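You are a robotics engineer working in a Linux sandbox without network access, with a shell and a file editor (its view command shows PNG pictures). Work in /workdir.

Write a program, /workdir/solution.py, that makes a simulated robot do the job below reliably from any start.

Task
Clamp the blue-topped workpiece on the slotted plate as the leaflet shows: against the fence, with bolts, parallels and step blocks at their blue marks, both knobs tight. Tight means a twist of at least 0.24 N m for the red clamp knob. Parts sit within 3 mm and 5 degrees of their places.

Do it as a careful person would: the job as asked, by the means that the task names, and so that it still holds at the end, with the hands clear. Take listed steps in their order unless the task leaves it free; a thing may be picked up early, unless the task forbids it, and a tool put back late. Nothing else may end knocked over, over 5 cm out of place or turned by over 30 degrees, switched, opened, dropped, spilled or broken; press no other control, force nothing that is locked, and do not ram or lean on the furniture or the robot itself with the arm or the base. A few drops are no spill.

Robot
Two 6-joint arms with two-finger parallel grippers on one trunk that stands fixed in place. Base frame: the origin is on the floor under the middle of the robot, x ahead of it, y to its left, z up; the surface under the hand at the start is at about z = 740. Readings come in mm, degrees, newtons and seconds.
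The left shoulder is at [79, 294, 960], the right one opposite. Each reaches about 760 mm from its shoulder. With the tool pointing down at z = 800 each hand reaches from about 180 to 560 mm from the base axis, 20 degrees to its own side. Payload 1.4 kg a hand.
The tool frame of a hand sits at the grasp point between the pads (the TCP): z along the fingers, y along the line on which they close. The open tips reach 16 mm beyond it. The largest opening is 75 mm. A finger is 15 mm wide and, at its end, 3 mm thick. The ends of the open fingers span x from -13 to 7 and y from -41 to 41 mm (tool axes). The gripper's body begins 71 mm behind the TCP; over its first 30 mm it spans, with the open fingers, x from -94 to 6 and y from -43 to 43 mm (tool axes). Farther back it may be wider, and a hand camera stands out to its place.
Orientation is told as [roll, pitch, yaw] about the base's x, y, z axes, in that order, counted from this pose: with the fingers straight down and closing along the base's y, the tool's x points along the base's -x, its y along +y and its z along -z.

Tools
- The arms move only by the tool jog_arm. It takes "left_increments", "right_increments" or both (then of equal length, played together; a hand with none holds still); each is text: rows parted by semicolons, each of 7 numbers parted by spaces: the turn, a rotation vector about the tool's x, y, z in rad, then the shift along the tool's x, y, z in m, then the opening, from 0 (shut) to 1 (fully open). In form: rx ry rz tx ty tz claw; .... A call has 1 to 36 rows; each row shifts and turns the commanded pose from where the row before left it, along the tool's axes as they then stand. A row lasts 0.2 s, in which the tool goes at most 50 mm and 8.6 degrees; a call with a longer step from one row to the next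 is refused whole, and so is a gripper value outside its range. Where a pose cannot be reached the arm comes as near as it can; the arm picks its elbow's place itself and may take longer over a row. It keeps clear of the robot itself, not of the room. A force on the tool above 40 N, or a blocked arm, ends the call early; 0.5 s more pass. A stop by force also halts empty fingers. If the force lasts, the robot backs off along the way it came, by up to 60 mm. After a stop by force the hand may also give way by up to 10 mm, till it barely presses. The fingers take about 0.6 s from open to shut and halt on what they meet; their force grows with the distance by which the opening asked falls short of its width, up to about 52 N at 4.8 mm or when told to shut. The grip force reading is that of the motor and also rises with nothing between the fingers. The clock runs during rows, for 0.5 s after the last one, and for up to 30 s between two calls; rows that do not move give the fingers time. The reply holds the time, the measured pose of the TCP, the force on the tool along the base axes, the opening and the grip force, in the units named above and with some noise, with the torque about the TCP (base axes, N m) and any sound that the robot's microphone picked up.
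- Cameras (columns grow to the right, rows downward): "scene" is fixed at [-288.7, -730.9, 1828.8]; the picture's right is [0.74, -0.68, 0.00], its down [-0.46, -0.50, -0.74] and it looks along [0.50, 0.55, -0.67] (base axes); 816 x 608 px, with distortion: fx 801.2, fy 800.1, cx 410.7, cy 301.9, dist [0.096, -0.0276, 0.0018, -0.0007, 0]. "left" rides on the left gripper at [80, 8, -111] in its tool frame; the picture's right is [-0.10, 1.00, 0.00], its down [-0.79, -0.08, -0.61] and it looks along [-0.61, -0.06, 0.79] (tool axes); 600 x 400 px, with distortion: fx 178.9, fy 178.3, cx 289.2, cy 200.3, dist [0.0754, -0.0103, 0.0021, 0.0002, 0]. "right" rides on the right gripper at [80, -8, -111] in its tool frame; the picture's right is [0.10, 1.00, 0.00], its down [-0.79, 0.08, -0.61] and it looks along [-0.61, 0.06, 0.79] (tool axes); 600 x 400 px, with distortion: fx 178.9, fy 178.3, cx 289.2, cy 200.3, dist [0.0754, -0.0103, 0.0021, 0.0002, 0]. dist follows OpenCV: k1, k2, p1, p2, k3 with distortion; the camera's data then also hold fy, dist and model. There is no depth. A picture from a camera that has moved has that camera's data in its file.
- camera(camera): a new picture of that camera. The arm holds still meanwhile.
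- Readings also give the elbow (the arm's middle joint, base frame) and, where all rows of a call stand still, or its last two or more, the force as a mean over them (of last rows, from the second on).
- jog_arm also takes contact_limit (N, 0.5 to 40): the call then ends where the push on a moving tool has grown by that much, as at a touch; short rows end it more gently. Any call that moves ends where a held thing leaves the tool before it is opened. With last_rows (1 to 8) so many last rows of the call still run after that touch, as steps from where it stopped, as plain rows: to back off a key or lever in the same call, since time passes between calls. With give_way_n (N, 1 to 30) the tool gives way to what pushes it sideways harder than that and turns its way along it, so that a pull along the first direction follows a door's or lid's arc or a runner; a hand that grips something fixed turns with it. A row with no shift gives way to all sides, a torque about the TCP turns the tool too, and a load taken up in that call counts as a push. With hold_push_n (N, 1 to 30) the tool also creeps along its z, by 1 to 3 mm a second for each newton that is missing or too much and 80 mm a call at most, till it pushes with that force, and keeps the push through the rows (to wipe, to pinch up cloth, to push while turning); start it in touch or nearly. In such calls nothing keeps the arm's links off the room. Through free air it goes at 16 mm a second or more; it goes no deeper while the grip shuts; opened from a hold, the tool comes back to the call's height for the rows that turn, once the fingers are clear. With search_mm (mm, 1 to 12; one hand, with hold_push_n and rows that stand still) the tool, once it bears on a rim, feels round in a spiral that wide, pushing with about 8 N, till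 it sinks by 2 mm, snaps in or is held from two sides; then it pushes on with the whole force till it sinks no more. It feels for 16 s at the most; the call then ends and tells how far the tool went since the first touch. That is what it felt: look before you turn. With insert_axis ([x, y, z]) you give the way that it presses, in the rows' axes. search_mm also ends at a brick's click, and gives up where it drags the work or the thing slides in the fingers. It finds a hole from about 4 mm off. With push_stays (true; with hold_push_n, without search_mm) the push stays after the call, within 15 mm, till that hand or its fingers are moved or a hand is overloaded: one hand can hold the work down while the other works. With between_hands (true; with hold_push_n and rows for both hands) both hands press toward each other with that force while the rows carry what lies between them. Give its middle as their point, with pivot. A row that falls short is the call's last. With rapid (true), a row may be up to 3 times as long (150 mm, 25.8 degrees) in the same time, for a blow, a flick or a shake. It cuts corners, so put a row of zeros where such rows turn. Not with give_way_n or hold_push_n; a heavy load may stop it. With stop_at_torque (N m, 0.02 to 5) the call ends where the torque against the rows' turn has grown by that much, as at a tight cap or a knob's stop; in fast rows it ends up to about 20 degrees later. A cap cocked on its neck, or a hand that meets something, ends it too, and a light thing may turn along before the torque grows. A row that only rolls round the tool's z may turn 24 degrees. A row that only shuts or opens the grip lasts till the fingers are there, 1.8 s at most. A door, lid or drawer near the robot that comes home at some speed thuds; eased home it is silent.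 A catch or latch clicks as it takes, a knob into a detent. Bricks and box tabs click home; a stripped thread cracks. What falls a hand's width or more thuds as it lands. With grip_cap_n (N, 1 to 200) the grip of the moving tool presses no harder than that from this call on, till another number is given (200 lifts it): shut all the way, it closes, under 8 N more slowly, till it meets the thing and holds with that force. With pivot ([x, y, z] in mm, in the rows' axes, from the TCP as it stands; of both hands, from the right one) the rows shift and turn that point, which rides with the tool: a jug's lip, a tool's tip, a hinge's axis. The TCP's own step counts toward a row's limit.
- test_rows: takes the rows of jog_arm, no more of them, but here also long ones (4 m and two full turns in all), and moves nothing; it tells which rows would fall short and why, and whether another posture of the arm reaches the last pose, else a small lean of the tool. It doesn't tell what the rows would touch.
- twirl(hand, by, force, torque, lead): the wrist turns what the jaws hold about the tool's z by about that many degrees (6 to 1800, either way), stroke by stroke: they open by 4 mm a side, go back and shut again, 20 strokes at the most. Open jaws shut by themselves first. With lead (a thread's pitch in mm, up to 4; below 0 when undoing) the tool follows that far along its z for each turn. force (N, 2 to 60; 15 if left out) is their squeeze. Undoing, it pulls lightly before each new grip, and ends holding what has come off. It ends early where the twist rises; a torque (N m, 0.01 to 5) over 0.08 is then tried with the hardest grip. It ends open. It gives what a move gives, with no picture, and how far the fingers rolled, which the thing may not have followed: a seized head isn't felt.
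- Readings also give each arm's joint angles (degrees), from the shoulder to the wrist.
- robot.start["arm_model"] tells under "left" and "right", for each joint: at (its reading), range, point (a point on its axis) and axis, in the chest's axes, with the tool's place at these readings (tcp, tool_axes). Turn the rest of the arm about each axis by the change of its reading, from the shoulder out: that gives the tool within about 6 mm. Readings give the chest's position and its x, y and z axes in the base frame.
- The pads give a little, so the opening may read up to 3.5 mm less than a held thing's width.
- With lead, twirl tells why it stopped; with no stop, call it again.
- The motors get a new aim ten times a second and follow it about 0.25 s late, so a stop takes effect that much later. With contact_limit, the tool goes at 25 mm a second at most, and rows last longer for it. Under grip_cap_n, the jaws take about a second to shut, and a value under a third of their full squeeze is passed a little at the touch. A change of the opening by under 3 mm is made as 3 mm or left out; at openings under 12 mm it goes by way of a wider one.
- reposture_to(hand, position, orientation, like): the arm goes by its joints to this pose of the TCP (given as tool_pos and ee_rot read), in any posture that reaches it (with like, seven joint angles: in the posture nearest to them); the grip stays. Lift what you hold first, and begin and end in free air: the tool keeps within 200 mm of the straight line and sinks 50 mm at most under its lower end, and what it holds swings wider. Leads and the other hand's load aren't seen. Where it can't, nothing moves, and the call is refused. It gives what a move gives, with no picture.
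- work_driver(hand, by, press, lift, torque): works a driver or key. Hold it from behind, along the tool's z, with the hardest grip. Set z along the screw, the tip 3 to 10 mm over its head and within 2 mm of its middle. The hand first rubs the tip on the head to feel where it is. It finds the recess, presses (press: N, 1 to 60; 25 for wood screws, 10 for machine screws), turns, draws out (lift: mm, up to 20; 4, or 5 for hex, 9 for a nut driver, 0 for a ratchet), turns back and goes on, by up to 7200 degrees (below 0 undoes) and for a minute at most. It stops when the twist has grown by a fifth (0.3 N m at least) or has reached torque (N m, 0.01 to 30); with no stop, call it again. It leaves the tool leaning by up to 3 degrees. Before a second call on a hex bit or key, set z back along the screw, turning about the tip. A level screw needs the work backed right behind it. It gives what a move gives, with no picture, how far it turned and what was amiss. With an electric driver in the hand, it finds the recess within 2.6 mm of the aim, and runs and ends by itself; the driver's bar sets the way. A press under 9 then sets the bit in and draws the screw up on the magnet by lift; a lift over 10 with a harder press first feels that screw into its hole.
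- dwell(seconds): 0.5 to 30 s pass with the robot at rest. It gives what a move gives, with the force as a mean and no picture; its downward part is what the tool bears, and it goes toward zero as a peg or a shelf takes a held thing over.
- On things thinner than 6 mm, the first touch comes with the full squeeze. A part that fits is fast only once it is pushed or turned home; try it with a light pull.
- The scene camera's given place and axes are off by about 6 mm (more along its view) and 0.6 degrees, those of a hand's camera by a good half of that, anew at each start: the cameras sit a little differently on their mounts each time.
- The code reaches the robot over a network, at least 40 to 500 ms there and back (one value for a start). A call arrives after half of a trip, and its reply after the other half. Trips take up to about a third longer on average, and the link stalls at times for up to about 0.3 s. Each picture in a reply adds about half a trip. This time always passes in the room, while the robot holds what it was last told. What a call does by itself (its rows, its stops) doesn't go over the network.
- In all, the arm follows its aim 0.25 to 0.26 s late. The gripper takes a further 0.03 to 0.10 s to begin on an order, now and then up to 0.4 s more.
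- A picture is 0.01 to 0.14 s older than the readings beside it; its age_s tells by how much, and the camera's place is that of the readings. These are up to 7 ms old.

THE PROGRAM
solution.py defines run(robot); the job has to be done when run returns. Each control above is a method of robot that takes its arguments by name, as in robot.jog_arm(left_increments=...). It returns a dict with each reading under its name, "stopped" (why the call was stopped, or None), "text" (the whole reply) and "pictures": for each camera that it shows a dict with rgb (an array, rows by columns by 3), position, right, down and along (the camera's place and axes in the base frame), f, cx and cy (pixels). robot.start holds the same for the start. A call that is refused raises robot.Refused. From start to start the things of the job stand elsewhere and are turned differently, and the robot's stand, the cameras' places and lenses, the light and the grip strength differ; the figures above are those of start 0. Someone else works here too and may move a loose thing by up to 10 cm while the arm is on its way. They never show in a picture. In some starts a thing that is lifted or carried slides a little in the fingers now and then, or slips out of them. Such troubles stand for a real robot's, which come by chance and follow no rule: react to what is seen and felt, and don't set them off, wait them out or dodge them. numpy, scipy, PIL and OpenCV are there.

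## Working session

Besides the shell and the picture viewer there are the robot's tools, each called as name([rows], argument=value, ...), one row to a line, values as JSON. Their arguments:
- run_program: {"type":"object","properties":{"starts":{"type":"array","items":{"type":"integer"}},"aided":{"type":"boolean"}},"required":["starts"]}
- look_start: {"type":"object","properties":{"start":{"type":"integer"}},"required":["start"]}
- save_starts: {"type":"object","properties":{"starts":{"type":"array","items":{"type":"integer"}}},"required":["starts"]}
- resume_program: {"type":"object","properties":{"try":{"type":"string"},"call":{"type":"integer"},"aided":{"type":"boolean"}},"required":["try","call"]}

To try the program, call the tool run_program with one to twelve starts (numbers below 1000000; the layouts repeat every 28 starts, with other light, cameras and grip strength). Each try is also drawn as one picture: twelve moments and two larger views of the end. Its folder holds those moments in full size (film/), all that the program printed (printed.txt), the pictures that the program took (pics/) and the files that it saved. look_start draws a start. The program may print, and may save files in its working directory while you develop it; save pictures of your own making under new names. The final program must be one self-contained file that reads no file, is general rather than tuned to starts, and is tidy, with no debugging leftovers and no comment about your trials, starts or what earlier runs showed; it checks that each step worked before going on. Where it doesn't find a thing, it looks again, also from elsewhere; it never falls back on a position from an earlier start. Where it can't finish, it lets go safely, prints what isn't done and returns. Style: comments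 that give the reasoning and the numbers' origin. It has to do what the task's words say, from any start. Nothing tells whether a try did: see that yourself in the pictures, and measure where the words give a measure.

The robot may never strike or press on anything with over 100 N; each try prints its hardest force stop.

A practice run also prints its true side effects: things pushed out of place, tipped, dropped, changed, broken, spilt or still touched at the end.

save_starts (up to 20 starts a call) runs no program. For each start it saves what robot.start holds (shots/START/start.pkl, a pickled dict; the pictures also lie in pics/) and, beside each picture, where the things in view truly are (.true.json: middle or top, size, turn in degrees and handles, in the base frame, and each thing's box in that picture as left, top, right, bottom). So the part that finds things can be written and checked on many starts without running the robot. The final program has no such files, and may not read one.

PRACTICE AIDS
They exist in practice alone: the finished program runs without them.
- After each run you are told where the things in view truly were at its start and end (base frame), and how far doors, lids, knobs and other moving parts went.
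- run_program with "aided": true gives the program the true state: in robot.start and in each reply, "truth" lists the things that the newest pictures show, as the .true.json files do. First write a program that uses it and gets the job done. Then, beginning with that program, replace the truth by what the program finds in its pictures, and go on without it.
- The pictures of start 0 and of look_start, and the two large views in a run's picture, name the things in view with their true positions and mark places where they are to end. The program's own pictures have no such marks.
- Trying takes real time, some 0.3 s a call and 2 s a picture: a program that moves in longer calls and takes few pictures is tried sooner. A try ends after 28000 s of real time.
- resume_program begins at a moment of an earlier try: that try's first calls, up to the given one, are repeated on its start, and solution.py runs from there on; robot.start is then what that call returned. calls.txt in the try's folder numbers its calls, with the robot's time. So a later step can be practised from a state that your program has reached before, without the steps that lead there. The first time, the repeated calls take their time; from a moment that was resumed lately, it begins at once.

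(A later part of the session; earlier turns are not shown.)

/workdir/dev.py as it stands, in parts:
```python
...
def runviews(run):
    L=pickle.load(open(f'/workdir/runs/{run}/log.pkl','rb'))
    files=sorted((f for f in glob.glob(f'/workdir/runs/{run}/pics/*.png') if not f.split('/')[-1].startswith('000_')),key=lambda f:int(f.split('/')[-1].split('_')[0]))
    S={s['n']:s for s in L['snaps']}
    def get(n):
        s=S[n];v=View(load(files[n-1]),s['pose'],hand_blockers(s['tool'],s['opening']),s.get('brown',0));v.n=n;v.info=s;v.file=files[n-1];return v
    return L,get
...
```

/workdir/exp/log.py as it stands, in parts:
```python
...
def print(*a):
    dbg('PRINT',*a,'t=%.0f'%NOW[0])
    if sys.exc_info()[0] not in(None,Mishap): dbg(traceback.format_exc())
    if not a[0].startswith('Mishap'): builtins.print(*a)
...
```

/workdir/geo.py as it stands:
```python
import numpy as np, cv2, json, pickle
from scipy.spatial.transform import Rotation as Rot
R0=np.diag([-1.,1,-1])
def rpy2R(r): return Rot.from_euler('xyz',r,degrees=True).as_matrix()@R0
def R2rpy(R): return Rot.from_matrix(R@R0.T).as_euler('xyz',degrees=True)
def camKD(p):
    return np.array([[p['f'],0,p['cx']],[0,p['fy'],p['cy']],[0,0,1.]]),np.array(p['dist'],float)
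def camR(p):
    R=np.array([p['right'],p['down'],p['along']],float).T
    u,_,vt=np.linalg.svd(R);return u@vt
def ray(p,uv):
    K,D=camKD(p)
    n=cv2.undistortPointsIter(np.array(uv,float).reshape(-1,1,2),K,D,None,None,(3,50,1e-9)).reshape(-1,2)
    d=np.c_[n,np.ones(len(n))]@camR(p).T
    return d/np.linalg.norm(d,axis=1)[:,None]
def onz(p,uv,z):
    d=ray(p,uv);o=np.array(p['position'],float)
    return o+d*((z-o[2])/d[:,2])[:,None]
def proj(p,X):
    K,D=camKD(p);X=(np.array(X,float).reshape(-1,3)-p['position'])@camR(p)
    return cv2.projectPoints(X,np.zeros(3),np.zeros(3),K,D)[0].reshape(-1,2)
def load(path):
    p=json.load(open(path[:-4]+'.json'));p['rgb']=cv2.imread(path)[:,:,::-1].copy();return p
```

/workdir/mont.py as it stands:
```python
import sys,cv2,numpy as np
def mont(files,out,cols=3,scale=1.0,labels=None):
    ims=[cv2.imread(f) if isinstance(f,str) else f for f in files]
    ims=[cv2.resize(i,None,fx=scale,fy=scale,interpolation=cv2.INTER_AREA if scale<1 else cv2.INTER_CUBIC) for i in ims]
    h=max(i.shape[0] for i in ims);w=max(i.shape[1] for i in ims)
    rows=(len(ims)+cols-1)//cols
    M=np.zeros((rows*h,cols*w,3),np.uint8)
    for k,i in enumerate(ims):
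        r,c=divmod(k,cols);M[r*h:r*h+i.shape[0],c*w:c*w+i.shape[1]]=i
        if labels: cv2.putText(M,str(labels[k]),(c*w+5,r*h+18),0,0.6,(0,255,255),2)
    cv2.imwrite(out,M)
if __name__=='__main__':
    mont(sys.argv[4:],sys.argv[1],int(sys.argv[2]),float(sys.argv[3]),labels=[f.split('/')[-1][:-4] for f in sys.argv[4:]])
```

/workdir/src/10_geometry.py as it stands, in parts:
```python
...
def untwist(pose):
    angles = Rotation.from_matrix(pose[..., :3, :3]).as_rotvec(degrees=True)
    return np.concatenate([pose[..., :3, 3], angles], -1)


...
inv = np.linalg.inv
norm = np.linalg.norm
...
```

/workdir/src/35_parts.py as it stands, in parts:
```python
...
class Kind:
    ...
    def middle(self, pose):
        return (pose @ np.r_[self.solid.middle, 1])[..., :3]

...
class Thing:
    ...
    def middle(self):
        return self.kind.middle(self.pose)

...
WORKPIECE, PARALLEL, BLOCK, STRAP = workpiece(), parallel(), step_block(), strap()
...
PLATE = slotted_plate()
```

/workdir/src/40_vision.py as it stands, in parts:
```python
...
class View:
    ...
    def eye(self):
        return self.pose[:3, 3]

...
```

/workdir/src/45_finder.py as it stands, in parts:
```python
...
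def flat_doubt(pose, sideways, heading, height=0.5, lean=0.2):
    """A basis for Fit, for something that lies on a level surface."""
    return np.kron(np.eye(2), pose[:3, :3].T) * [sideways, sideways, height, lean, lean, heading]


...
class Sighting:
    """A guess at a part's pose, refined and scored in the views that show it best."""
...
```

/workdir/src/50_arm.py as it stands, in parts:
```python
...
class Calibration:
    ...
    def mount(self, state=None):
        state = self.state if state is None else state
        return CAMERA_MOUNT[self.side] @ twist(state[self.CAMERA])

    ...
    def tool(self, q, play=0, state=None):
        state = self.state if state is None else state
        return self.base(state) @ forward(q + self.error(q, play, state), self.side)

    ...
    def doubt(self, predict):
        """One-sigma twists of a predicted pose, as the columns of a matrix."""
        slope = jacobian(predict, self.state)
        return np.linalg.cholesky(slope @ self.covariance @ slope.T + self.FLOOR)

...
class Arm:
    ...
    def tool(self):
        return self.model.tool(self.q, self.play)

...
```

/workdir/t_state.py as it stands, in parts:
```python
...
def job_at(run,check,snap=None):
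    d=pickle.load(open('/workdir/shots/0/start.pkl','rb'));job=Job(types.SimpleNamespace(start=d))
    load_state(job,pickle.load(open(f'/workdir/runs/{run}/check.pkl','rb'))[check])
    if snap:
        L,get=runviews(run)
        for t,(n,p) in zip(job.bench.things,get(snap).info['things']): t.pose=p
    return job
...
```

View /workdir/tmp/t.png

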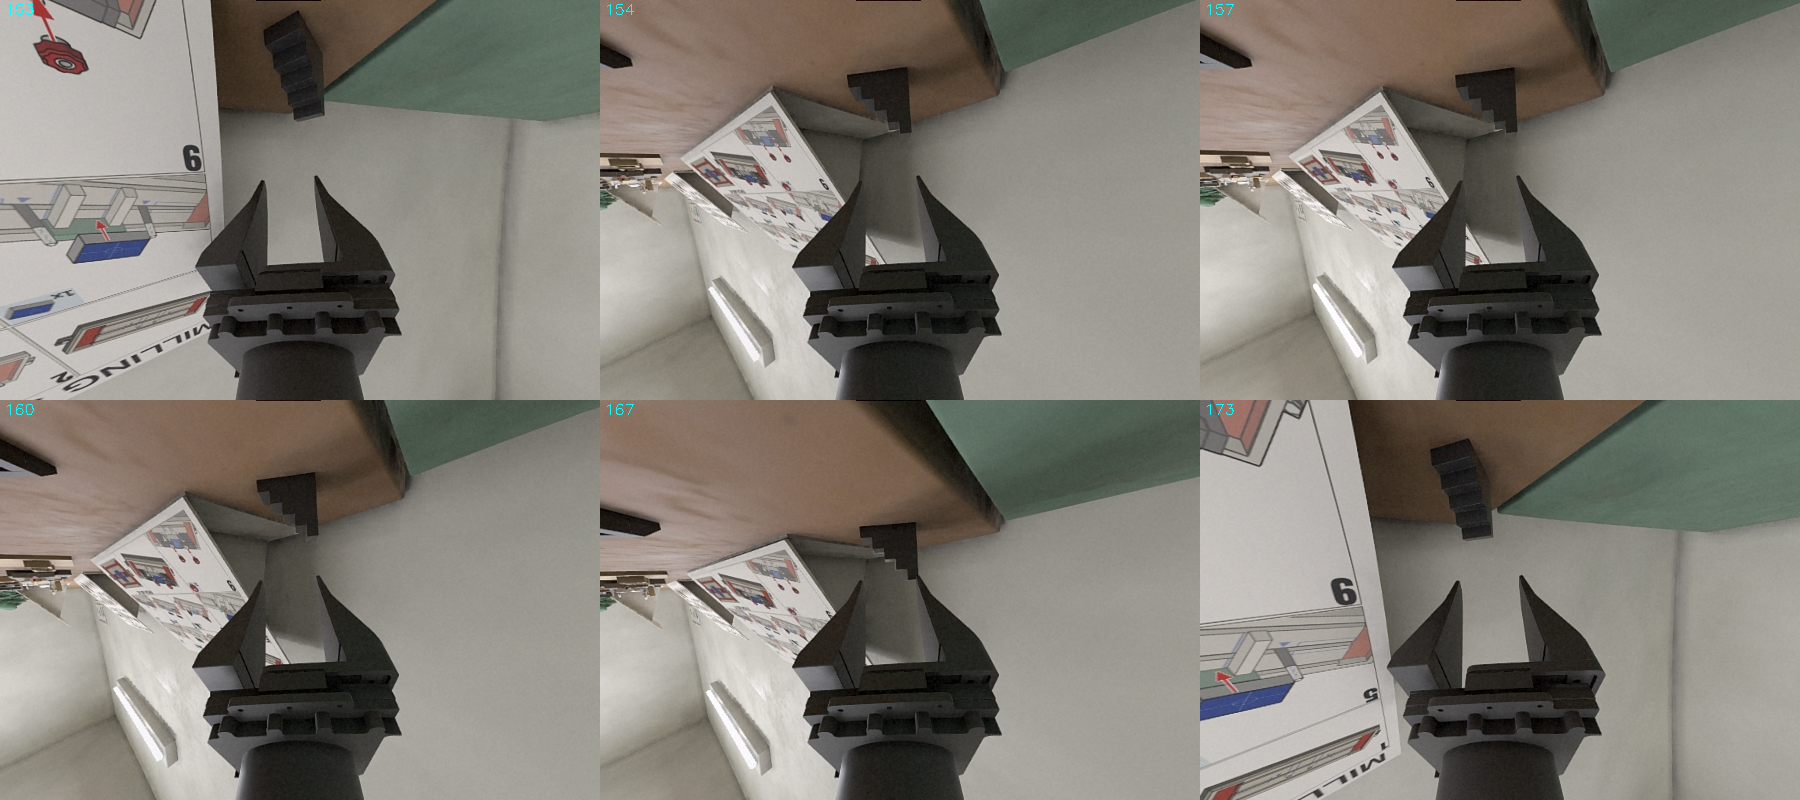

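```bash
cd /workdir && cat src/45_finder.py | sed -n 60,200p; cat src/40_vision.py
```

```text
def flat_doubt(pose, sideways, heading, height=0.5, lean=0.2):
    """A basis for Fit, for something that lies on a level surface."""
    return np.kron(np.eye(2), pose[:3, :3].T) * [sideways, sideways, height, lean, lean, heading]


def best_fit(views, shape, guesses, basis):
    fits = [Fit(views, shape, guess, basis) for guess in guesses]
    return max(fits, key=lambda fit: fit.support * min(fit.count, 300))


def pale_outline(views, height, margin, headings):
    """The pose of something paler than the table; margin(x, y) is the distance outside its edge."""
    def pattern(x, y):
        distance = margin(x, y)
        return -np.sign(distance) * (abs(distance) < 9)

    points = level_grid((TABLE_FRONT, 300), (TABLE_RIGHT, TABLE_LEFT), 3, height)
    light, weight = mosaic(views, points, lambda red, blue, light: light, [(PLATE, np.eye(4))])
    seen = (weight > 0).astype(np.float32)
    around = cv2.GaussianBlur(light, (0, 0), 4) / (cv2.GaussianBlur(seen, (0, 0), 4) + 1e-6)
    # Clipping lets a long faint edge count for more than a short glaring one.
    return pattern_poses(seen * (light - around).clip(-0.08, 0.08), points, pattern, headings)[0]


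def find_board(views):
    best = pale_outline(views, TABLE + 8, lambda x, y: np.maximum(abs(x) - 150, abs(y) - 62),
                        range(-90, 90, 3)) @ shift(z=-8)
    return best_fit(views, BOARD, best @ turns(2), flat_doubt(best, 3, 1.5))


def find_leaflet(views):
    """The leaflet's pose, from the foot of its 436 mm wide sheet."""
    return pale_outline(views, TABLE, lambda x, y: np.where(x < 15, np.maximum(-x, abs(y) - 218), 99),
                        range(-12, 13))


def stencil(pieces, size):
    """The cells that convex pieces (corners counted in cells from the middle) cover, and a band
    round them."""
    inside = np.zeros((size, size), np.uint8)
    for piece in pieces:
        corners = ((piece + size // 2) * 16).astype(np.int32)
        cv2.fillConvexPoly(inside, cv2.convexHull(corners), 1, shift=4)
    band = cv2.dilate(inside, np.ones((7, 7), np.uint8)) - inside
    return inside.astype(np.float32), band.astype(np.float32)


def template(inside, band):
    return inside / (inside.sum() + 1) - band / (band.sum() + 1)


class Window:
    """How much of a paint one view shows on a small screen that stands at `centre` and faces it."""

    SIZE = 72

    def __init__(self, view, centre, half, paint, others):
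        self.eye, self.centre, self.cell = view.eye, centre, 2 * half / self.SIZE
        self.ahead = unit(centre - view.eye)
        right = unit(np.cross(view.pose[:3, 1], self.ahead))
        self.axes = np.array([right, np.cross(self.ahead, right)])
        steps = (np.indices((self.SIZE,) * 2)[::-1].transpose(1, 2, 0) - self.SIZE // 2) * self.cell
        points = centre + steps @ self.axes
        # Only what is well in front of the screen can hide the part.
        nearer = points[::2, ::2].reshape(-1, 3)
        nearer = nearer + 0.4 * half * unit(view.eye - nearer)
        coarse = view.sees(nearer, others).reshape(self.SIZE // 2, -1)
        self.open = np.kron(coarse, np.ones((2, 2))).astype(np.float32)
        self.paint = view.painted(points, paint)

    def silhouette(self, pieces, pose):
        rays = [apply(pose, piece) - self.eye for piece in pieces]
        scale = norm(self.centre - self.eye) / self.cell
        return stencil([scale * r @ self.axes.T / (r @ self.ahead)[:, None] for r in rays], self.SIZE)

    def contrast(self, pieces, pose):
        """Paint inside the silhouette less paint around it, and the share that is in sight."""
        inside, band = self.silhouette(pieces, pose)
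        seen = [(area * self.open).sum() + 1 for area in (inside, band)]
        means = [(area * self.open * self.paint).sum() / n for area, n in zip((inside, band), seen)]
        return means[0] - means[1], (seen[0] - 1) / (inside.sum() + 1)

    def slide(self, pieces, pose):
        """The best contrast within 10 cells of the pose, and the pose moved there on its level."""
        image = np.pad(self.open * (self.paint - 0.3), 10)
        match = cv2.matchTemplate(image, template(*self.silhouette(pieces, pose)), cv2.TM_CCORR)
        _, score, _, best = cv2.minMaxLoc(match)
        ray = self.centre - self.eye + (np.array(best) - 10) * self.cell @ self.axes
        moved = self.eye + ray * (self.centre - self.eye)[2] / min(ray[2], -1) - self.centre
        return score, shift(*moved) @ pose


class Sighting:
    """A guess at a part's pose, refined and scored in the views that show it best."""

    def __init__(self, views, kind, guess, basis, others, odds=0.0):
        self.views = views = closest_views(views, kind.middle(guess), others)
        # The guess may be turned about the part's middle rather than about its foot.
        swing = np.cross(kind.solid.middle, np.radians(basis[3:]), axisb=0, axisc=0)
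        self.fit = Fit(views, kind.solid, guess, basis + np.vstack([swing, 0 * swing]), others)
        self.kind, self.pose, self.middle = kind, self.fit.pose, kind.middle(self.fit.pose)
        self.contrast = paint_contrast(views, kind.patch(self.pose), kind.paint, self.pose, others)
        if kind.shiny:
            self.contrast += 0.5 * paint_contrast(views, kind.shiny, bright_steel, self.pose, others)
        # Most parts stand upright, so other attitudes must be clearly better to win; most of all
        # one that leans with nothing known to lean on, or whose sides hardly show.
        if kind.levelled(self.pose)[1] > 6:
            gap = min(solid.distance(apply(inv(pose) @ self.pose, kind.skin)).min() for solid, pose in others)
            odds -= (0.1 if gap < 6 else 0.19) + 0.12 * (kind.painted is None)
        elif (self.pose @ kind.symmetry)[:, Z, Z].max() < 0.9:
            odds -= 0.08
        self.score = self.contrast + self.fit.support + odds


def closest_views(views, point, others, count=3):
    around = point + 8 * np.vstack([np.eye(3), -np.eye(2, 3)])
    ranked = sorted((norm(view.eye - point) / view.sees(around, others).mean().clip(1e-3), i)
                    for i, view in enumerate(views))
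    return [views[i] for cost, i in ranked[:count] if cost < min(600, 2.2 * ranked[0][0])]


def paint_contrast(views, patch, paint, pose, others):
    corners = apply(pose, np.vstack(patch))
    half = 1.2 * norm(corners - corners.mean(0), axis=1).max() + 6
    results = [Window(view, corners.mean(0), half, paint, others).contrast(patch, pose)
               for view in views]
    return sum(c * share for c, share in results) / max(sum(share for _, share in results), 0.6)


def crowding(views, kind, pose, others):
    """The share of the table round a part that is covered by unknown things."""
    reach = kind.solid.radius + 14
    points = level_grid((-reach, reach), (-reach, reach), 3, TABLE) + kind.middle(pose) * [1, 1, 0]
    gap = norm(points[:, :, None, :2] - apply(pose, kind.skin)[::3, :2], axis=-1).min(-1)
    covered, weight = mosaic(views, points, not_table, [*others, (kind.solid, pose)])
    ring = (gap > 5) & (gap < 14) & (weight > 0)
    return (covered[ring].sum() + 5) / (ring.sum() + 25)


def paint_spots(views, paint, patch, attitudes, points, others, count):
    """Places on a sheet of points where the paint looks like the patch does from above."""


# ---------------------------------------------------------------- pictures and edge fitting

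class View:
    """A picture with its camera's pose and the solids (with poses) that may block its sight."""

    def __init__(self, picture, pose, blockers=(), brown=0):
        self.rgb = picture["rgb"].astype(np.float32)
        self.brown = brown  # the table's log_colour for this camera
        self.focal = np.array([picture["f"], picture["fy"]])
        self.centre = np.array([picture["cx"], picture["cy"]])
        self.distortion = np.array(picture["dist"], float)
        self.pose = pose
        self.blockers = list(blockers)

    @property
    def eye(self):
        return self.pose[:3, 3]

    def project(self, points):
        local = (points - self.eye) @ self.pose[:3, :3]
        x, y = np.moveaxis(local[..., :2] / np.maximum(local[..., 2:], 1e-3), -1, 0)
        k1, k2, p1, p2, _ = self.distortion
        # The lens polynomial folds back far outside the picture, so it is cut off there.
        r2 = np.minimum(x * x + y * y, 5)
        gain = 1 + k1 * r2 + k2 * r2 * r2
        bent = [x * gain + 2 * p1 * x * y + p2 * (r2 + 2 * x * x),
                y * gain + 2 * p2 * x * y + p1 * (r2 + 2 * y * y)]
        pixels = np.stack(bent, -1) * self.focal + self.centre
        return np.where((r2 < 5)[..., None], pixels, -999.0)

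    def colours(self, pixels):
        """Colours at a two-dimensional array of pixel positions."""
        return cv2.remap(self.rgb, pixels.astype(np.float32), None, cv2.INTER_LINEAR,
                         borderMode=cv2.BORDER_REPLICATE)

    def painted(self, points, paint):
        colour = log_colour(self.colours(self.project(points))) - self.brown
        return paint(*np.moveaxis(colour, -1, 0)).astype(np.float32)

    def frames(self, pixels):
        return ((pixels > 4) & (pixels < np.array(self.rgb.shape[1::-1]) - 5)).all(-1)

    def sees(self, points, others=()):
        """Which points lie inside the picture with nothing in front of them."""
        seen = self.frames(self.project(points))
        rays = unit(points - self.eye)
        for solid, pose in self.blockers + list(others):
            middle = apply(pose, solid.middle[None])[0] - self.eye
            close = seen & (middle @ middle - (rays @ middle) ** 2 < solid.radius ** 2)
            if close.any():
                back = inv(pose)
                seen[close] = ~solid.hides(apply(back, points[close]), apply(back, self.eye[None])[0])
        return seen


class Profiles:
    """Edge strength across each visible edge point of a shape, within `reach` pixels."""

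    STEP = 0.5

    def __init__(self, views, shape, pose, reach, others):
        self.offsets = np.arange(-reach, reach + 0.01, self.STEP)
        parts = [(np.zeros((0, len(self.offsets))), np.zeros((0, 6)), np.zeros(0, bool))]
        parts += filter(None, (self.sample(view, shape, pose, others) for view in views))
        self.strength, self.slope, self.outline = (np.concatenate(p) for p in zip(*parts))

    def sample(self, view, shape, pose, others):
        rows, outline = shape.edges(apply(inv(pose), view.eye[None])[0])
        points = apply(pose, rows[:, :3])
        seen = view.sees(points, others)
        rows, outline, points = rows[seen], outline[seen], points[seen]
        if not len(rows):
            return None
        pixels = view.project(points)
        tangent = unit(view.project(points + 0.1 * rows[:, 3:6] @ pose[:3, :3].T) - pixels)
        normal = tangent[:, ::-1] * [-1, 1]
        moved = [view.project(apply(pose @ twist(e), rows[:, :3])) for e in np.eye(6) * 0.01]
        slope = ((np.array(moved) - pixels) * normal).sum(-1).T / 0.01
        wider = np.arange(-4, len(self.offsets) + 4) * self.STEP + self.offsets[0]
        line = pixels[:, None] + normal[:, None] * wider[:, None]
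        c = sum(view.colours(line + aside * tangent[:, None]) for aside in (-0.9, 0, 0.9)) / 3
        step = (c[:, 2:-6] + c[:, 3:-5] - c[:, 5:-3] - c[:, 6:-2]) / 2
        ridge = 2 * c[:, 4:-4] - c[:, :-8] - c[:, 8:]
        tint, stroke = rows[:, None, 6:9], rows[:, 9, None, None] > 0
        tinted = (np.where(stroke, ridge, step) * tint).sum(-1)
        strength = np.where(tint.any(-1), tinted, norm(step, axis=-1) / 1.5)
        # Whatever a typical place along the profiles shows is grain, not edge.
        strength = np.maximum(strength - np.percentile(abs(strength), 40), 0)
        return strength, slope, outline

    def best_step(self, basis, mean, rng):
        """The step (in units of `basis`) that lays the most edge points on edges.

        Random trials, drawn ever closer round the best ones, avoid the nearest wrong edge.
        """
        some = rng.permutation(len(self.slope))[:250]
        score = self.strength[some] / (self.strength[some] + 15)
        slope, spread = self.slope[some] @ basis / self.STEP, np.eye(basis.shape[1])
        centre, count = mean.copy(), len(self.offsets)
        for blur in (3.0, 2.0, 1.2, 0.7):
            soft = cv2.GaussianBlur(score, (0, 1), blur)
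            trials = centre + rng.standard_normal((1200, len(mean))) @ spread
            trials[0] = 0
            at = (trials @ slope.T + count / 2).astype(int).clip(0, count - 1)
            value = soft[np.arange(len(some)), at].mean(1) - 0.003 * ((trials - mean) ** 2).sum(1)
            elite = trials[np.argsort(-value)[:25]]
            centre = elite[:8].mean(0)
            spread = np.linalg.cholesky(np.cov(elite.T) + 1e-6 * np.eye(len(mean))).T
        return centre

    def peaks(self):
        """For each point the offset of the best edge near it, and a weight from 0 to 1."""
        s = self.strength
        crest = (s[:, 1:-1] >= s[:, :-2]) & (s[:, 1:-1] > s[:, 2:])
        merit = crest * np.sqrt(s[:, 1:-1]) * np.exp(-0.25 * self.offsets[1:-1] ** 2)
        best, rows = merit.argmax(1) + 1, np.arange(len(s))
        before, top, after = (s[rows, best + k] for k in (-1, 0, 1))
        within = 0.5 * (before - after) / np.minimum(before - 2 * top + after, -1e-3)
        weight = crest[rows, best - 1] * ((top - 3) / 15).clip(0, 1)
        return self.offsets[best] + self.STEP * within.clip(-1, 1), weight


class Fit:
    """The pose at which a shape's edges lie on those of the pictures.

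    The columns of `basis` are the one-sigma twists by which the guess may be off. `support` is
    the share of the outline that found an edge, `count` the number of outline points in sight,
    `merit` the number of all points that found one and `information` the inverse covariance.
    """

    EDGE_NOISE = 0.8  # px; far above the scatter of a point, as neighbours err together

    def __init__(self, views, shape, guess, basis, others=()):
        self.pose, self.support, self.count, self.merit = guess, 0.0, 0, 0.0
        self.information = np.zeros((6, 6))
        step = np.zeros(basis.shape[1])
        rng = np.random.default_rng(0)
        found = Profiles(views, shape, guess, 2, others)
        if len(found.slope) < 8:
            return
        reach = np.percentile(norm(found.slope @ basis, axis=1), 80)
        while reach > 1.0:
            found = Profiles(views, shape, self.pose, min(round(2.5 * reach) + 2, 40), others)
            if len(found.slope) < 8:
                return
            share = reach / np.percentile(norm(found.slope @ basis, axis=1), 80)
            step += share * found.best_step(basis * share, np.zeros(len(step)), rng)
            self.pose, reach = guess @ twist(basis @ step), reach / 3
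        for _ in range(3):
            found = Profiles(views, shape, self.pose, 3, others)
            if len(found.slope) < 8:
                return
            offset, weight = found.peaks()
            slope, change = found.slope @ basis, np.zeros(len(step))
            for scale in (1.5, 1.0, 0.6, 0.5):
                trust = weight / (1 + ((offset - slope @ change) / scale) ** 2) ** 2
                weighted = slope.T * trust / self.EDGE_NOISE ** 2
                change = np.linalg.solve(weighted @ slope + np.eye(len(step)),
                                         weighted @ offset - step)
            step += change
            self.pose = guess @ twist(basis @ step)
        hit = np.sqrt(weight) * np.exp(-((offset - slope @ change) / 0.8) ** 2)
        self.count, self.merit = int(found.outline.sum()), hit.sum()
        self.support = hit[found.outline].sum() / max(self.count, 8)
        self.information = (found.slope.T * trust) @ found.slope / self.EDGE_NOISE ** 2
```

```bash
cd /workdir && cat src/75_scout.py; cat dev.py; cat exp/log.py
```

```text
# ---------------------------------------------------------------- finding the parts

class Scout:
    """Finds the parts and keeps track of them."""

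    # Table points that together show each arm's half of the bench; more for a second round.
    TOURS = [{1: [(-140, 40), (-130, 230), (0, 280), (185, 265), (140, 70)],
              -1: [(-140, -120), (-140, -310), (-20, -280), (110, -290), (100, -170)]},
             {1: [(-120, 140), (-60, 320), (60, 200), (100, 320), (230, 290), (120, 0)],
              -1: [(-120, -30), (-80, -220), (-100, -400), (30, -390), (30, -210), (190, -330),
                   (130, -90)]}]
    # True parts score 1.0 to 1.7 from close by and a little less from afar; chance gives up to 0.8.
    LIKELY, SURE, CLEAR = 0.65, 0.9, 1.1

    def __init__(self, rig):
        self.rig, self.bench = rig, rig.bench
        self.latest = None  # the last view that was taken of the plate

    def tour(self, arm, number):
        return [view for x, y in self.TOURS[number % 2][arm.side]
                for view in self.rig.look(arm, (x, y, TABLE), 230, radius=90)]

    def survey(self):
        """Calibrate the arms and find the fixtures and the parts."""
        bench, views = self.bench, []
        for arm in self.rig.arms:
            self.rig.calibrate(arm)
            views += self.tour(arm, 0)
        bench.fixtures[LEAFLET] = find_leaflet(views)
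        del bench.zones[LEAFLET_ZONE]
        board = find_board(views)
        if board.support > 0.3:
            bench.fixtures[BOARD] = board.pose
        # What is found masks its place for the rest, so the clearest sightings go first. Before
        # all come the bolts, whose shiny ends look like other parts lying behind them.
        self.assign(views, bench.missing(BOLT), self.SURE)
        self.assign(views, bench.missing(), self.CLEAR)
        self.assign(views, bench.missing(), self.LIKELY)
        if bench.missing():
            views += self.tour(self.rig.arms[1], 1) + self.tour(self.rig.arms[0], 1)
            self.assign(views, bench.missing(), self.LIKELY)
        bench.chart(views)
        del bench.zones[TALL_ZONE]
        bench.begun = True

    def sightings(self, views, kind, centre, half, spots, but, expected=()):
        """Sightings round a point, scored also by where they lie; `but` are the things sought."""
        fixtures, others = self.bench.fixtures, self.bench.solids(but)
        seats = [fixtures[BOARD] @ place for place in BOARD_PLACES.get(kind, []) if BOARD in fixtures]
        seats = [pose for pose in seats if norm((kind.middle(pose) - centre)[:2]) < half]
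        found = find(views, kind, self.bench.ground(centre, half), others, spots, expected, seats)
        missed = [pose for thing in but if thing.kind is kind for pose in thing.not_at]
        for s in found:
            s.score -= 0.2 * max(kind.matches(s.pose, missed) - 1, 0)
            # A piece of something bigger can look like a part; so can the leaflet's margin.
            s.score -= 0.8 * ramp(crowding(s.views, kind, s.pose, others), 0.25, 0.65)
            s.score -= 0.5 * (LEAFLET.distance(apply(inv(fixtures[LEAFLET]), s.middle[None]))[0] < 3)
        if kind is PARALLEL:
            found = [s for s in found if not on_plate(s.middle)]
            found += parallels_on_plate(views, centre, half, others, expected) if self.bench.begun else []
        found.sort(key=lambda s: -s.score)
        return [s for s in found if not any(
            t.overlaps(s) for t in self.bench.things if t.pose is not None and t not in but)]

    def assign(self, views, things, least, centre=np.zeros(3), half=500):
        """Give the things the best sightings round a point."""
        missing, seen = list(things), []
        if any(thing.kind is FENCE for thing in things):
            missing += [Thing(CAP), Thing(CAP)]
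        kinds = dict.fromkeys(thing.kind for thing in missing)
        found = [s for kind in kinds for s in self.sightings(views, kind, centre, half, 11, things)]
        for sighting in found:
            # Far from the plate lie the other jobs' parts, some of which look much alike.
            sighting.score -= max(norm(sighting.middle) - 400, 0) / 300
        for sighting in sorted(found, key=lambda s: -s.score):
            takers = [thing for thing in missing if thing.kind is sighting.kind]
            if takers and sighting.score > least and not any(t.overlaps(sighting) for t in seen):
                takers[0].pose = sighting.pose
                if sighting.score > self.CLEAR:
                    takers[0].last_known = sighting.pose
                missing.remove(takers[0])
                seen.append(takers[0])

    def views_of(self, point, distance, radius, count, avoid=()):
        """Views of a point from different sides, by the nearer arm if it can."""
        views = []
        for arm in sorted(self.rig.arms, key=lambda arm: norm(arm.shoulder - point)):
            while len(views) < count:
                more = self.rig.look(arm, point, distance, radius=radius, tilt=35, avoid=[*views, *avoid])
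                if not more:
                    break
                views += more
        if not views:
            raise Mishap("neither arm can get a view of a part")
        return views

    def inspect(self, thing, sure, tried):
        """Look closely at where a thing should be, and renew its pose; None if it is not there.
        The views are unlike those in `tried`, to which they are added."""
        kind, centre = thing.kind, thing.middle
        views = self.views_of(centre, 140, kind.solid.radius, 2, tried[-4:])
        tried += views
        expected = [thing.pose, thing.goal] if thing.near_goal() else [thing.pose]
        found = self.sightings(views, kind, centre, 35, 2, [thing], expected)
        # Where it is known to have been, less proof will do; it may lie against a dark background.
        known = [] if thing.last_known is None else [thing.last_known]
        found = [s for s in found if s.score + 0.2 * kind.matches(s.pose, known) > sure]
        # Its own shadow can score as well as a black part, so where it is expected comes first.
        best = max(found, default=None, key=lambda s: s.score + 0.4 * kind.matches(s.pose, expected[:1]))
        thing.pose = best and best.pose
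        if thing.pose is not None and not thing.near_goal():
            self.ground(thing, views)
        for rival in (STRAP, BLOCK, CAP):
            if thing.pose is not None and rival.paint is kind.paint and rival is not kind:
                if any(s.score > best.score and thing.overlaps(s)
                       for s in self.sightings(views, rival, thing.middle, 25, 1, [thing])):
                    thing.pose = None

    def ground(self, thing, views):
        """Pictures tell height only to 2 or 3 mm, so a part that near a support is set on it."""
        levels = np.array([TABLE, TABLE + 8, 0] + [TABLE + 17] * (thing.kind is WASHER))
        gaps = levels - thing.kind.solid.lowest(thing.pose)
        if abs(gaps).min() < 3.5:
            pose = raised(thing.pose, gaps[abs(gaps).argmin()])
            thing.pose = Fit(views, thing.kind.solid, pose, flat_doubt(pose, 2, 1, 0.1),
                             self.bench.solids([thing])).pose

    def review(self, things, sideways=1.5, height=0.15):
        """Measure built-in parts, whose height is known, from two sides; returns whether they
        all show as they should."""
        middle = np.mean([thing.middle for thing in things], 0)
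        radius = max(norm(thing.middle - middle) + thing.kind.solid.radius for thing in things)
        views, sound = self.views_of(middle, max(130, 2.5 * radius), radius, 2), True
        for thing in things:
            near, far = (Fit(views, thing.kind.solid, thing.pose, flat_doubt(thing.pose, doubt, 2, height),
                             self.bench.solids([thing])) for doubt in (sideways, 4.5))
            fit = far if far.merit > 1.2 * near.merit else near
            thing.pose = fit.pose
            sound &= fit.support > 0.3 or fit.count < 30  # a true fit has 0.4 to 0.8
        self.latest = views[-1]
        return sound

    def still_there(self, thing):
        """Whether a built-in part is in its place; in doubt it is given a closer look."""
        fit = Fit([self.latest], thing.kind.solid, thing.pose, flat_doubt(thing.pose, 1, 1, 0.15),
                  self.bench.solids([thing]))
        return fit.support > 0.45 or fit.count < 20 or self.review([thing]) and thing.error() < 3

    def locate(self, thing):
        """Make sure of a thing's pose; if it has gone, search round its place and then all over."""
        known = thing.last_known
        last = thing.pose if known is None else known
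        centre, tried = None if last is None else thing.kind.middle(last), []
        for attempt in range(6):
            if attempt == 1 and known is not None:
                thing.pose = known
            elif attempt in (2, 3) and last is not None:
                views = self.views_of(centre * [1, 1, 0] + [0, 0, TABLE], 120 + 50 * attempt, 90, 3)
                self.assign(views, [thing], self.LIKELY, centre, 150)
            elif attempt > 1:
                views = [view for arm in self.rig.arms for view in self.tour(arm, attempt)]
                self.assign(views, [thing], self.LIKELY)
            if thing.pose is not None:
                self.inspect(thing, self.SURE - 0.035 * attempt, tried)
            if thing.pose is not None:
                break
        else:
            raise Mishap(f"a {thing.kind.name} was not found")
        # A block may have tumbled; of the two poses that look alike, it takes the lesser turn.
        if thing.kind is BLOCK and known is not None and norm((thing.middle - centre)[:2]) < 120:
            thing.pose = thing.last_known = min(thing.pose, thing.pose @ ON_BACK,
                                                key=lambda pose: norm(untwist(inv(known) @ pose)[3:]))
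import glob,pickle,json,time,sys
exec(compile(''.join(open(f).read() for f in sorted(glob.glob('/workdir/src/*.py'))),'src','exec'))
from geo import load
from mont import mont
np.set_printoptions(precision=2,suppress=True,linewidth=200)
def draw(view,items,crop=None,k=4,others=(),raw=False):
    """items: [(shape,pose)]; returns BGR crop around the first item"""
    P=[]
    for shape,pose in items:
        rows,out=shape.edges(apply(inv(pose),view.eye[None])[0]);p=apply(pose,rows[:,:3]);s=view.sees(p,others);P.append((view.project(p[s]),out[s]))
    if crop is None or np.isscalar(crop):
        u=P[0][0] if len(P[0][0]) else np.array([[300,200.]]);c=(u.min(0)+u.max(0))/2;r=crop or max(30,(u.max(0)-u.min(0)).max()/2+12)
        k=k if crop else 200/r;crop=(c[0]-r,c[1]-r,c[0]+r,c[1]+r)
    M=np.array([[k,0,-crop[0]*k],[0,k,-crop[1]*k]],float)
    im=cv2.warpAffine(view.rgb,M,(int((crop[2]-crop[0])*k),int((crop[3]-crop[1])*k)),flags=cv2.INTER_CUBIC).clip(0,255)
    im=(255*(im/255)**.75).astype('u1')[:,:,::-1].copy()
    if not raw:
      for u,out in P:
        for x,o in zip(u*k+M[:,2],out): cv2.circle(im,tuple(int(v*16) for v in x),12,(0,255,0) if o else (0,255,255),-1,cv2.LINE_AA,4)
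    return im
def runviews(run):
    L=pickle.load(open(f'/workdir/runs/{run}/log.pkl','rb'))
    files=sorted((f for f in glob.glob(f'/workdir/runs/{run}/pics/*.png') if not f.split('/')[-1].startswith('000_')),key=lambda f:int(f.split('/')[-1].split('_')[0]))
    S={s['n']:s for s in L['snaps']}
    def get(n):
        s=S[n];v=View(load(files[n-1]),s['pose'],hand_blockers(s['tool'],s['opening']),s.get('brown',0));v.n=n;v.info=s;v.file=files[n-1];return v
    return L,get
def zoom(v,p,half,out=400,up=True):
    """virtual upright pinhole view centred on world point p, covering +-half mm"""
    z=unit(p-v.eye);x=unit(np.cross(z,[0,0,1.]));y=np.cross(z,x);g=(np.arange(out)-out/2+.5)/out*2*half
    P=p+g[None,:,None]*x+g[:,None,None]*y
    im=cv2.remap(v.rgb,v.project(P).astype('f4'),None,cv2.INTER_CUBIC).clip(0,255)
    def to(Q):
        d=Q-v.eye;d=d/(d@z)[:,None]*((p-v.eye)@z);return np.c_[d@x,d@y]/(2*half)*out+out/2-.5
    return (255*(im/255)**.75).astype('u1')[:,:,::-1].copy(),to
def over(v,p,half,items,out=400,others=()):
    im,to=zoom(v,p,half,out)
    for shape,pose in items:
        rows,o=shape.edges(apply(inv(pose),v.eye[None])[0]);P=apply(pose,rows[:,:3]);s=v.sees(P,others)
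        for x,k in zip(to(P[s]),o[s]): cv2.circle(im,tuple(int(a*16) for a in x),14,(0,255,0) if k else (0,255,255),-1,cv2.LINE_AA,4)
    return im
def plane(v,o,ex,ey,rx,ry,k=10,tick=5):
    """rectify onto the plane o+a*ex+b*ey (b up), with ticks"""
    a=np.arange(rx[0],rx[1],1/k)+.5/k;b=np.arange(ry[1],ry[0],-1/k)-.5/k
    P=np.array(o,float)+a[None,:,None]*np.array(ex,float)+b[:,None,None]*np.array(ey,float)
    im=cv2.remap(v.rgb,v.project(P).astype('f4'),None,cv2.INTER_CUBIC).clip(0,255)
    im=(255*(im/255)**.6).astype('u1')[:,:,::-1].copy()
    for x in np.arange(np.ceil(rx[0]/tick)*tick,rx[1],tick):
        for y in np.arange(np.ceil(ry[0]/tick)*tick,ry[1],tick):
            c=(int((x-rx[0])*k),int((ry[1]-y)*k));cv2.drawMarker(im,c,(0,255,255) if x and y else (0,0,255),cv2.MARKER_CROSS,5,1)
        if x%(2*tick)==0: cv2.putText(im,'%g'%x,(int((x-rx[0])*k)-6,im.shape[0]-3),0,.4,(0,255,0),1)
    for y in np.arange(np.ceil(ry[0]/tick)*tick,ry[1],tick): cv2.putText(im,'%g'%y,(0,int((ry[1]-y)*k)+4),0,.4,(0,255,0),1)
    return im

KIND={k.name:k for k in Bench.PARTS}
def tile(ims,cols,name='tmp/t.png'):
    h=max(i.shape[0] for i in ims);w=max(i.shape[1] for i in ims);rows=-(-len(ims)//cols);o=np.zeros((rows*h,cols*w,3),'u1')
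    for k,i in enumerate(ims): o[k//cols*h:k//cols*h+i.shape[0],k%cols*w:k%cols*w+i.shape[1]]=i
    cv2.imwrite('/workdir/'+name,o)
def label(im,t): cv2.putText(im,str(t),(4,14),0,.5,(255,255,0),1);return im
def full(v): return label((255*(v.rgb/255)**.75).astype('u1')[:,:,::-1].copy(),v.n)
import pickle, builtins, time as _time, traceback, functools
_f=open('dbg.txt','w')
np.set_printoptions(precision=2,suppress=True,linewidth=220)
def dbg(*a): builtins.print(*a,file=_f,flush=True)
SNAPS=[];_n=[0];TRUTH={};CALLS=[0];NOW=[0.]
class Spy:
    """counts calls, keeps truth"""
    def __init__(s,r): s._r=r;s.start=r.start;s.Refused=r.Refused;s._note(r.start)
    def _note(s,rep):
        NOW[0]=rep.get('time_s',NOW[0])
        if rep.get('truth'): TRUTH['last']=rep['truth']
        for t in rep.get('truth') or []: TRUTH[t['name'],tuple(t['centre'])]=t
    def __getattr__(s,n):
        if n.startswith('_'): raise AttributeError(n)
        f=getattr(s._r,n)
        def g(**kw):
            CALLS[0]+=1;rep=f(**kw);s._note(rep);return rep
        return g
_pic=Arm.picture
def _picture(self):
    _n[0]+=1;return _pic(self)
Arm.picture=_picture
_snap=Rig.snap
def _snapw(self,arm,**kw):
    v=_snap(self,arm,**kw);v.n=_n[0]
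    SNAPS.append(dict(n=_n[0],call=CALLS[0],name=arm.name,pose=v.pose,tool=arm.tool,opening=arm.opening,base=arm.model.base(),q=arm.q,play=arm.play,locked=v.locked,hold=arm.hold,brown=arm.brown.copy(),load=arm.load and arm.load.kind.name,things=[(t.kind.name,t.pose) for t in self.bench.things],fixtures={n:self.bench.fixtures.get(s) for n,s in(('board',BOARD),('leaflet',LEAFLET))},truth=TRUTH.get('last')))
    dbg('    snap',_n[0],arm.name[0],'t=%.0f'%NOW[0],'plate n=%d s=%.2f'%(v.plate.count,v.plate.support),untwist(v.plate.pose).round(1) if v.locked else 'UNLOCKED')
    return v
Rig.snap=_snapw
def dump(**kw): pickle.dump(dict(snaps=SNAPS,truth=[v for k,v in TRUTH.items() if k!='last'],**kw),open('log.pkl','wb'))
_send=Arm.send;_last=['']
_halt=Arm.halt
def _haltw(self,m):
    _last[0]=[l for l in self.reply['text'].split('\n') if not l.startswith(('left_','right_','time_s','chest')) and l.strip()];dbg('  !! HALT',m,self.q,_last[0]);return _halt(self,m)
Arm.halt=_haltw
def _sendw(self,commands,**kw):
    _from=self.command.copy()
    try: _send(self,commands,**kw)
    except Mishap as e: dbg('  !! MISHAP',e,self.q,'from',_from,'to',commands[-1],_last[0]);raise
    extra=[l for l in self.reply['text'].split('\n') if not l.startswith(('left_','right_','time_s','chest','left joints allow','right joints allow','stops so far')) and l.strip()]
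    if extra or abs(self.q-commands[-1]).max()>4: dbg('  !! send',self.name,(self.q-commands[-1]),self.q,extra,self.reply[self.name+'_force'],'t=%.0f'%NOW[0])
Arm.send=_sendw
def P6(p): return 'None' if p is None else '(%.1f %.1f %.1f yaw %.1f tilt %.1f)'%(*p[:3,3],np.degrees(np.arctan2(p[1,0],p[0,0])),np.degrees(np.arccos(np.clip(p[2,2],-1,1))))
def vs_truth(rig,thing,pose=None):
    pose=thing.pose if pose is None else pose
    if pose is None or 'last' not in TRUTH: return ''
    T=[t for t in true_things(TRUTH['last'],plate_origin(rig.arms[0].model.base())) if t.kind is thing.kind]
    if not T: return 'truth?'
    m=thing.kind.middle(pose);t=min(T,key=lambda t:norm(t.middle-m))
    return 'err %s yaw %.0f%s'%((m-t.middle).round(1),thing.kind.gap(t.pose,pose)[5],' T%d'%t.tilt if t.tilt else '')
_sightings=Scout.sightings
def _sightingsw(self,views,kind,*a,**k):
    S=_sightings(self,views,kind,*a,**k);dbg('   sightings',kind.name,[v.n for v in views][-3:],' | '.join('%.2f+%.2f %s'%(s.contrast,s.fit.support,s.middle.round()) for s in S[:4]));return S
Scout.sightings=_sightingsw
_inspect=Scout.inspect
def _inspectw(self,t,*a):
    _inspect(self,t,*a);dbg('  inspect',t.kind.name,P6(t.pose),vs_truth(self.rig,t),'cpu %.0f'%_time.process_time())
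Scout.inspect=_inspectw
LOGQ=[]
def _wrap(cls,name,after,before=None):
    f=getattr(cls,name)
    def g(self,*a,**k):
        if before: before(self,*a,**k)
        r=f(self,*a,**k);after(self,r,*a,**k);return r
    setattr(cls,name,g)
_wrap(Arm,'send',lambda s,r,*a,**k:LOGQ.append((NOW[0],s.side,*s.command,*s.q,*s.reply[s.name+'_force'],*s.reply[s.name+'_wrist_torque'],s.opening,s.reply[s.name+'_gripper_force'],*s.bias,*s.lead)))
SYNC=[]
_wrap(Arm,'synchronise',lambda s,r:SYNC.append((NOW[0],s.side,*s.command,*s._q0,*s.q)),lambda s:setattr(s,'_q0',s.q))
_c0=[0]
def _b(s,*a,**k): _c0[0]=CALLS[0]
_wrap(Arm,'settle',lambda s,r,goal,slack,point,*a,**k:dbg('     settle',CALLS[0]-_c0[0],s.miss(goal,point),a),_b)
_wrap(Arm,'grip',lambda s,r,o:dbg('     grip %.1f -> %.1f'%(o,s.opening)))
def _tb(s,t,*a,**k): s._p=t.pose
_wrap(Handler,'track',lambda s,r,t,*a:dbg('   track',t.kind.name,P6(t.pose),'moved',t.kind.gap(s._p,t.pose).round(1),vs_truth(s.rig,t)),_tb)
_S=Sighting.__init__
def _Sw(self,views,*a,**k):
    _S(self,views,*a,**k)
    if len(views)==1 and sys._getframe(1).f_code.co_name=='track': dbg('     sight c=%.2f s=%.2f n=%d'%(self.contrast,self.fit.support,self.fit.count))
import sys
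Sighting.__init__=_Sw
_wrap(Handler,'fit_load',lambda s,f,arm,v,*sp:(lambda g:dbg('     load s=%.2f n=%d'%(f.support,f.count),untwist(inv(arm.tool)@f.pose@inv(arm.hold)).round(1),'d2=%.0f'%(g@f.information@g)))(untwist(inv(arm.tool@arm.hold)@f.pose)))
_wrap(Handler,'see_load',lambda s,r,arm,**k:dbg('   see_load','SLID' if r else '',P6(arm.tool@arm.hold),vs_truth(s.rig,arm.load,arm.tool@arm.hold)))
_wrap(Handler,'feel_load',lambda s,r,arm,pose,*a,**k:dbg('  feel_load',P6(arm.tool@arm.hold),vs_truth(s.rig,arm.load,arm.tool@arm.hold)))
_wrap(Handler,'approach',lambda s,r,arm,pose,*a,**k:dbg('  approach ->%.1f'%s.height(arm,pose),P6(arm.tool@arm.hold),'F',arm.reply[arm.name+'_force']))
def _pk(s,t,m):
    tl=m.start@inv(m.hold);dbg(' pick',t.kind.name,m.arm.name,'cost %.1f w %.0f'%(m.cost,m.width),'tilt %.0f'%np.degrees(np.arccos(-tl[2,2])),'q',m.arm.joints(tl).round(),'hold',untwist(m.hold).round(),'to',P6(m.end))
_wrap(Handler,'straddle',lambda *a:None,_pk)
_wrap(Handler,'push',lambda s,r,arm,*a,**k:dbg('  push short',r.round(1),P6(arm.tool@arm.hold)))
_wrap(Scout,'review',lambda s,r,T,*a,**k:[dbg('  review',t.kind.name,P6(t.pose),vs_truth(s.rig,t)) for t in T])
_wrap(Job,'do',lambda s,r,kind,end,*a:dbg('DONE',kind.name,end,(kind,end) in s.placed and P6(s.placed[kind,end].pose),'call',CALLS[0],'t=%.0f cpu %.0f'%(NOW[0],_time.process_time())),lambda s,kind,end,*a:dbg('STEP',kind.name,end))
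_wrap(Handler,'touch_down',lambda s,r,arm,pose,*a:dbg('  touch_down off %.1f'%r,P6(arm.tool@arm.hold),'aim',P6(pose)))
_wrap(Winder,'swing',lambda s,r,a,b,free=False,corrected=False:free or dbg('   wind %d'%b,'miss',s.arm.miss(s.tool(b),Handler.PAD_MIDDLE).round(1),'F',s.arm.reply[s.arm.name+'_force'],'T',s.arm.reply[s.arm.name+'_wrist_torque'],'w',s.arm.opening))
def print(*a):
    dbg('PRINT',*a,'t=%.0f'%NOW[0])
    if sys.exc_info()[0] not in(None,Mishap): dbg(traceback.format_exc())
    if not a[0].startswith('Mishap'): builtins.print(*a)
CHECK={};RESUME=None
FIX=dict(plate=PLATE,board=BOARD,leaflet=LEAFLET,beam=BEAM,tall=TALL_ZONE,lz=LEAFLET_ZONE);FIXN={v:k for k,v in FIX.items()}
def save_state(job,name):
    b=job.bench
    CHECK[name]=dict(call=CALLS[0],n=_n[0],arms=[dict({k:v for k,v in vars(a).items() if k in('q','play','command','lead','bias','claw','brown','width')},state=a.model.state,cov=a.model.covariance) for a in job.rig.arms],
      things=[t.pose for t in b.things],placed={(k.name,e):b.things.index(t) for (k,e),t in job.placed.items()},litter=np.packbits(b.litter),fixtures={FIXN[s]:p for s,p in b.fixtures.items() if s in FIXN},zones={FIXN[s]:p for s,p in b.zones.items() if s in FIXN})
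    CHECK[name]=pickle.loads(pickle.dumps(CHECK[name]));pickle.dump(CHECK,open('check.pkl','wb'))
def load_state(job,S):
    b=job.bench;K={k.name:k for k in Bench.PARTS}
    for a,s in zip(job.rig.arms,S['arms']):
        a.model.state=s.pop('state');a.model.covariance=s.pop('cov');vars(a).update(s)
    for t,p in zip(b.things,S['things']): t.pose=p
    job.placed.update({(K[k],e):b.things[i] for (k,e),i in S['placed'].items()})
    b.litter=np.unpackbits(S['litter'])[:b.litter.size].reshape(b.litter.shape)>0
    b.fixtures={FIX[k]:p for k,p in S['fixtures'].items()};b.zones={FIX[k]:p for k,p in S['zones'].items()};b.begun=True;CALLS[0]=S['call']
    for k,e,g,_ in job.steps():
        if (k,e) not in job.placed: break
        job.placed[k,e].goal=g;job.placed[k,e].last_known=job.placed[k,e].pose
_do=Job.do
def _dow(self,kind,end,*a):
    save_state(self,'%s%d'%(kind.name,end));_do(self,kind,end,*a);save_state(self,'last')
Job.do=_dow
def run(robot):
    job=Job(Spy(robot))
    if RESUME: load_state(job,pickle.loads(RESUME));job.scout.survey=lambda:None
    try: job.run()
    except Exception: dbg(traceback.format_exc());builtins.print(traceback.format_exc()[-100:])
    finally: dump(q=np.array(LOGQ),sync=np.array(SYNC))
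```

```bash
cd /workdir && export OMP_NUM_THREADS=1; cat t_state.py; cat > t_far.py <<'E'
from t_state import *
run='042_start121'
L,get=runviews(run)
for n in (154,157,160,163,166,167,170,173):
    v=get(n);s=v.info
    job=job_at(run,'step block1',n);arm=job.rig.arms[0]
    pose=min((p for k,p in s['things'] if k=='step block' and p is not None),key=lambda p:norm(p[:3,3]-s['tool'][:3,3]))
    m=arm.model
    D=m.doubt(lambda st: inv(m.tool(s['q'],s['play'],st)@m.mount(st))@pose)
    Dw=np.kron(np.eye(2),pose[:3,:3])@D
    print(n,'eye',v.eye.round(),'doubt',norm(Dw,axis=1).round(1))
    for name,B in (('old',flat_doubt(pose,2,2,.3)),('cal',np.c_[flat_doubt(pose,2,2,.3),D]),('z3',flat_doubt(pose,3,2,3,1))):
        S=Sighting([v],BLOCK,pose,B,[(PLATE,np.eye(4))])
        print('   ',name,'c %.2f s %.2f'%(S.contrast,S.fit.support),(S.middle-BLOCK.middle(pose)).round(1),untwist(inv(pose)@S.pose)[3:].round(1))
E
python t_far.py
```

```text
from dev import *
import types
src=open('/workdir/exp/log.py').read()
FIX=dict(plate=PLATE,board=BOARD,leaflet=LEAFLET,beam=BEAM,tall=TALL_ZONE,lz=LEAFLET_ZONE);CALLS=[0]
exec(src[src.index('def load_state'):src.index('_do=Job.do')])
def job_at(run,check,snap=None):
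    d=pickle.load(open('/workdir/shots/0/start.pkl','rb'));job=Job(types.SimpleNamespace(start=d))
    load_state(job,pickle.load(open(f'/workdir/runs/{run}/check.pkl','rb'))[check])
    if snap:
        L,get=runviews(run)
        for t,(n,p) in zip(job.bench.things,get(snap).info['things']): t.pose=p
    return job
def tilt(t): return np.degrees(np.arccos(-t[...,2,2]))
154 eye [142. 385.  46.] doubt [0.8 1.1 1.2 0.1 0.2 0.1]
    old c 0.55 s 0.62 [ 7.6  1.7 -0.2] [-0.  -0.   0.3]
    cal c 0.55 s 0.63 [ 7.8  1.6 -0.2] [-0.1 -0.1  0.3]
    z3 c 0.55 s 0.65 [ 8.3  1.2 -0.5] [-0.   0.   0.1]
157 eye [143. 385.  47.] doubt [0.8 1.1 1.2 0.1 0.2 0.1]
    old c 0.20 s 0.20 [ 5.3 -3.5  0.3] [0.  0.  0.2]
    cal c 0.19 s 0.19 [ 2.9 -1.6  1.9] [-0.2 -0.2  0.7]
    z3 c 0.55 s 0.62 [11.7  3.1 -0.4] [ 0.  -0.1  0.6]
160 eye [143. 385.  46.] doubt [0.8 1.1 1.2 0.1 0.2 0.1]
    old c 0.20 s 0.21 [ 6.  -3.4  0.3] [ 0.   0.  -0.3]
    cal c 0.19 s 0.21 [ 3.7 -1.4  1.9] [-0.2 -0.2  0.4]
    z3 c 0.55 s 0.62 [12.6  3.3 -0.4] [-0.3 -0.2  0.4]
163 eye [138. 385.  33.] doubt [0.8 1.1 1.2 0.1 0.2 0.1]
    old c 0.21 s 0.13 [ 1.5 -1.8  0.2] [ 0.  -0.   1.2]
    cal c 0.23 s 0.25 [ 2.8 -2.8  2.4] [-0.2 -0.2  0.8]
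    z3 c 0.32 s 0.31 [ 4.4  6.4 -4.8] [-0.5  0.8  1.4]
166 eye [137. 383.  35.] doubt [0.8 1.1 1.2 0.1 0.2 0.1]
    old c 0.22 s 0.21 [ 4.5 -3.5  0.3] [ 0.  -0.   0.1]
    cal c 0.21 s 0.19 [ 2.8 -2.1  1.3] [-0.1 -0.1  0.8]
    z3 c 0.53 s 0.62 [11.5  2.6 -0.7] [-0.  -0.  -0.4]
167 eye [142. 384.  10.] doubt [0.7 1.1 1.2 0.2 0.2 0.1]
    old c 0.21 s 0.20 [-2.9  2.6 -0.3] [-0.   0.  -0.4]
    cal c 0.22 s 0.20 [-0.7  1.1 -1.1] [ 0.1  0.  -0.8]
    z3 c 0.44 s 0.72 [ 7.2  6.2 -2.1] [ 0.1 -0.  -2. ]
170 eye [119. 195.  32.] doubt [0.8 1.  1.2 0.1 0.2 0.1]
    old c -0.09 s 0.01 [ 0.1 -0.1  0. ] [ 0. -0. -0.]
    cal c -0.09 s 0.01 [ 0.2 -0.2  0.1] [-0. -0. -0.]
    z3 c -0.07 s 0.06 [ 0.4 -0.5  6.6] [-0.  -0.3 -0.2]
173 eye [144. 219.  47.] doubt [0.8 1.1 1.2 0.1 0.2 0.1]
    old c 0.83 s 0.70 [ 8.3 -1.4 -0.5] [-0.   0.1 -0.3]
    cal c 0.83 s 0.76 [ 8.8 -1.2 -0.9] [-0.1  0.1 -0.2]
    z3 c 0.83 s 0.78 [ 9.2 -1.1 -1.1] [0.  0.  0.1]
```

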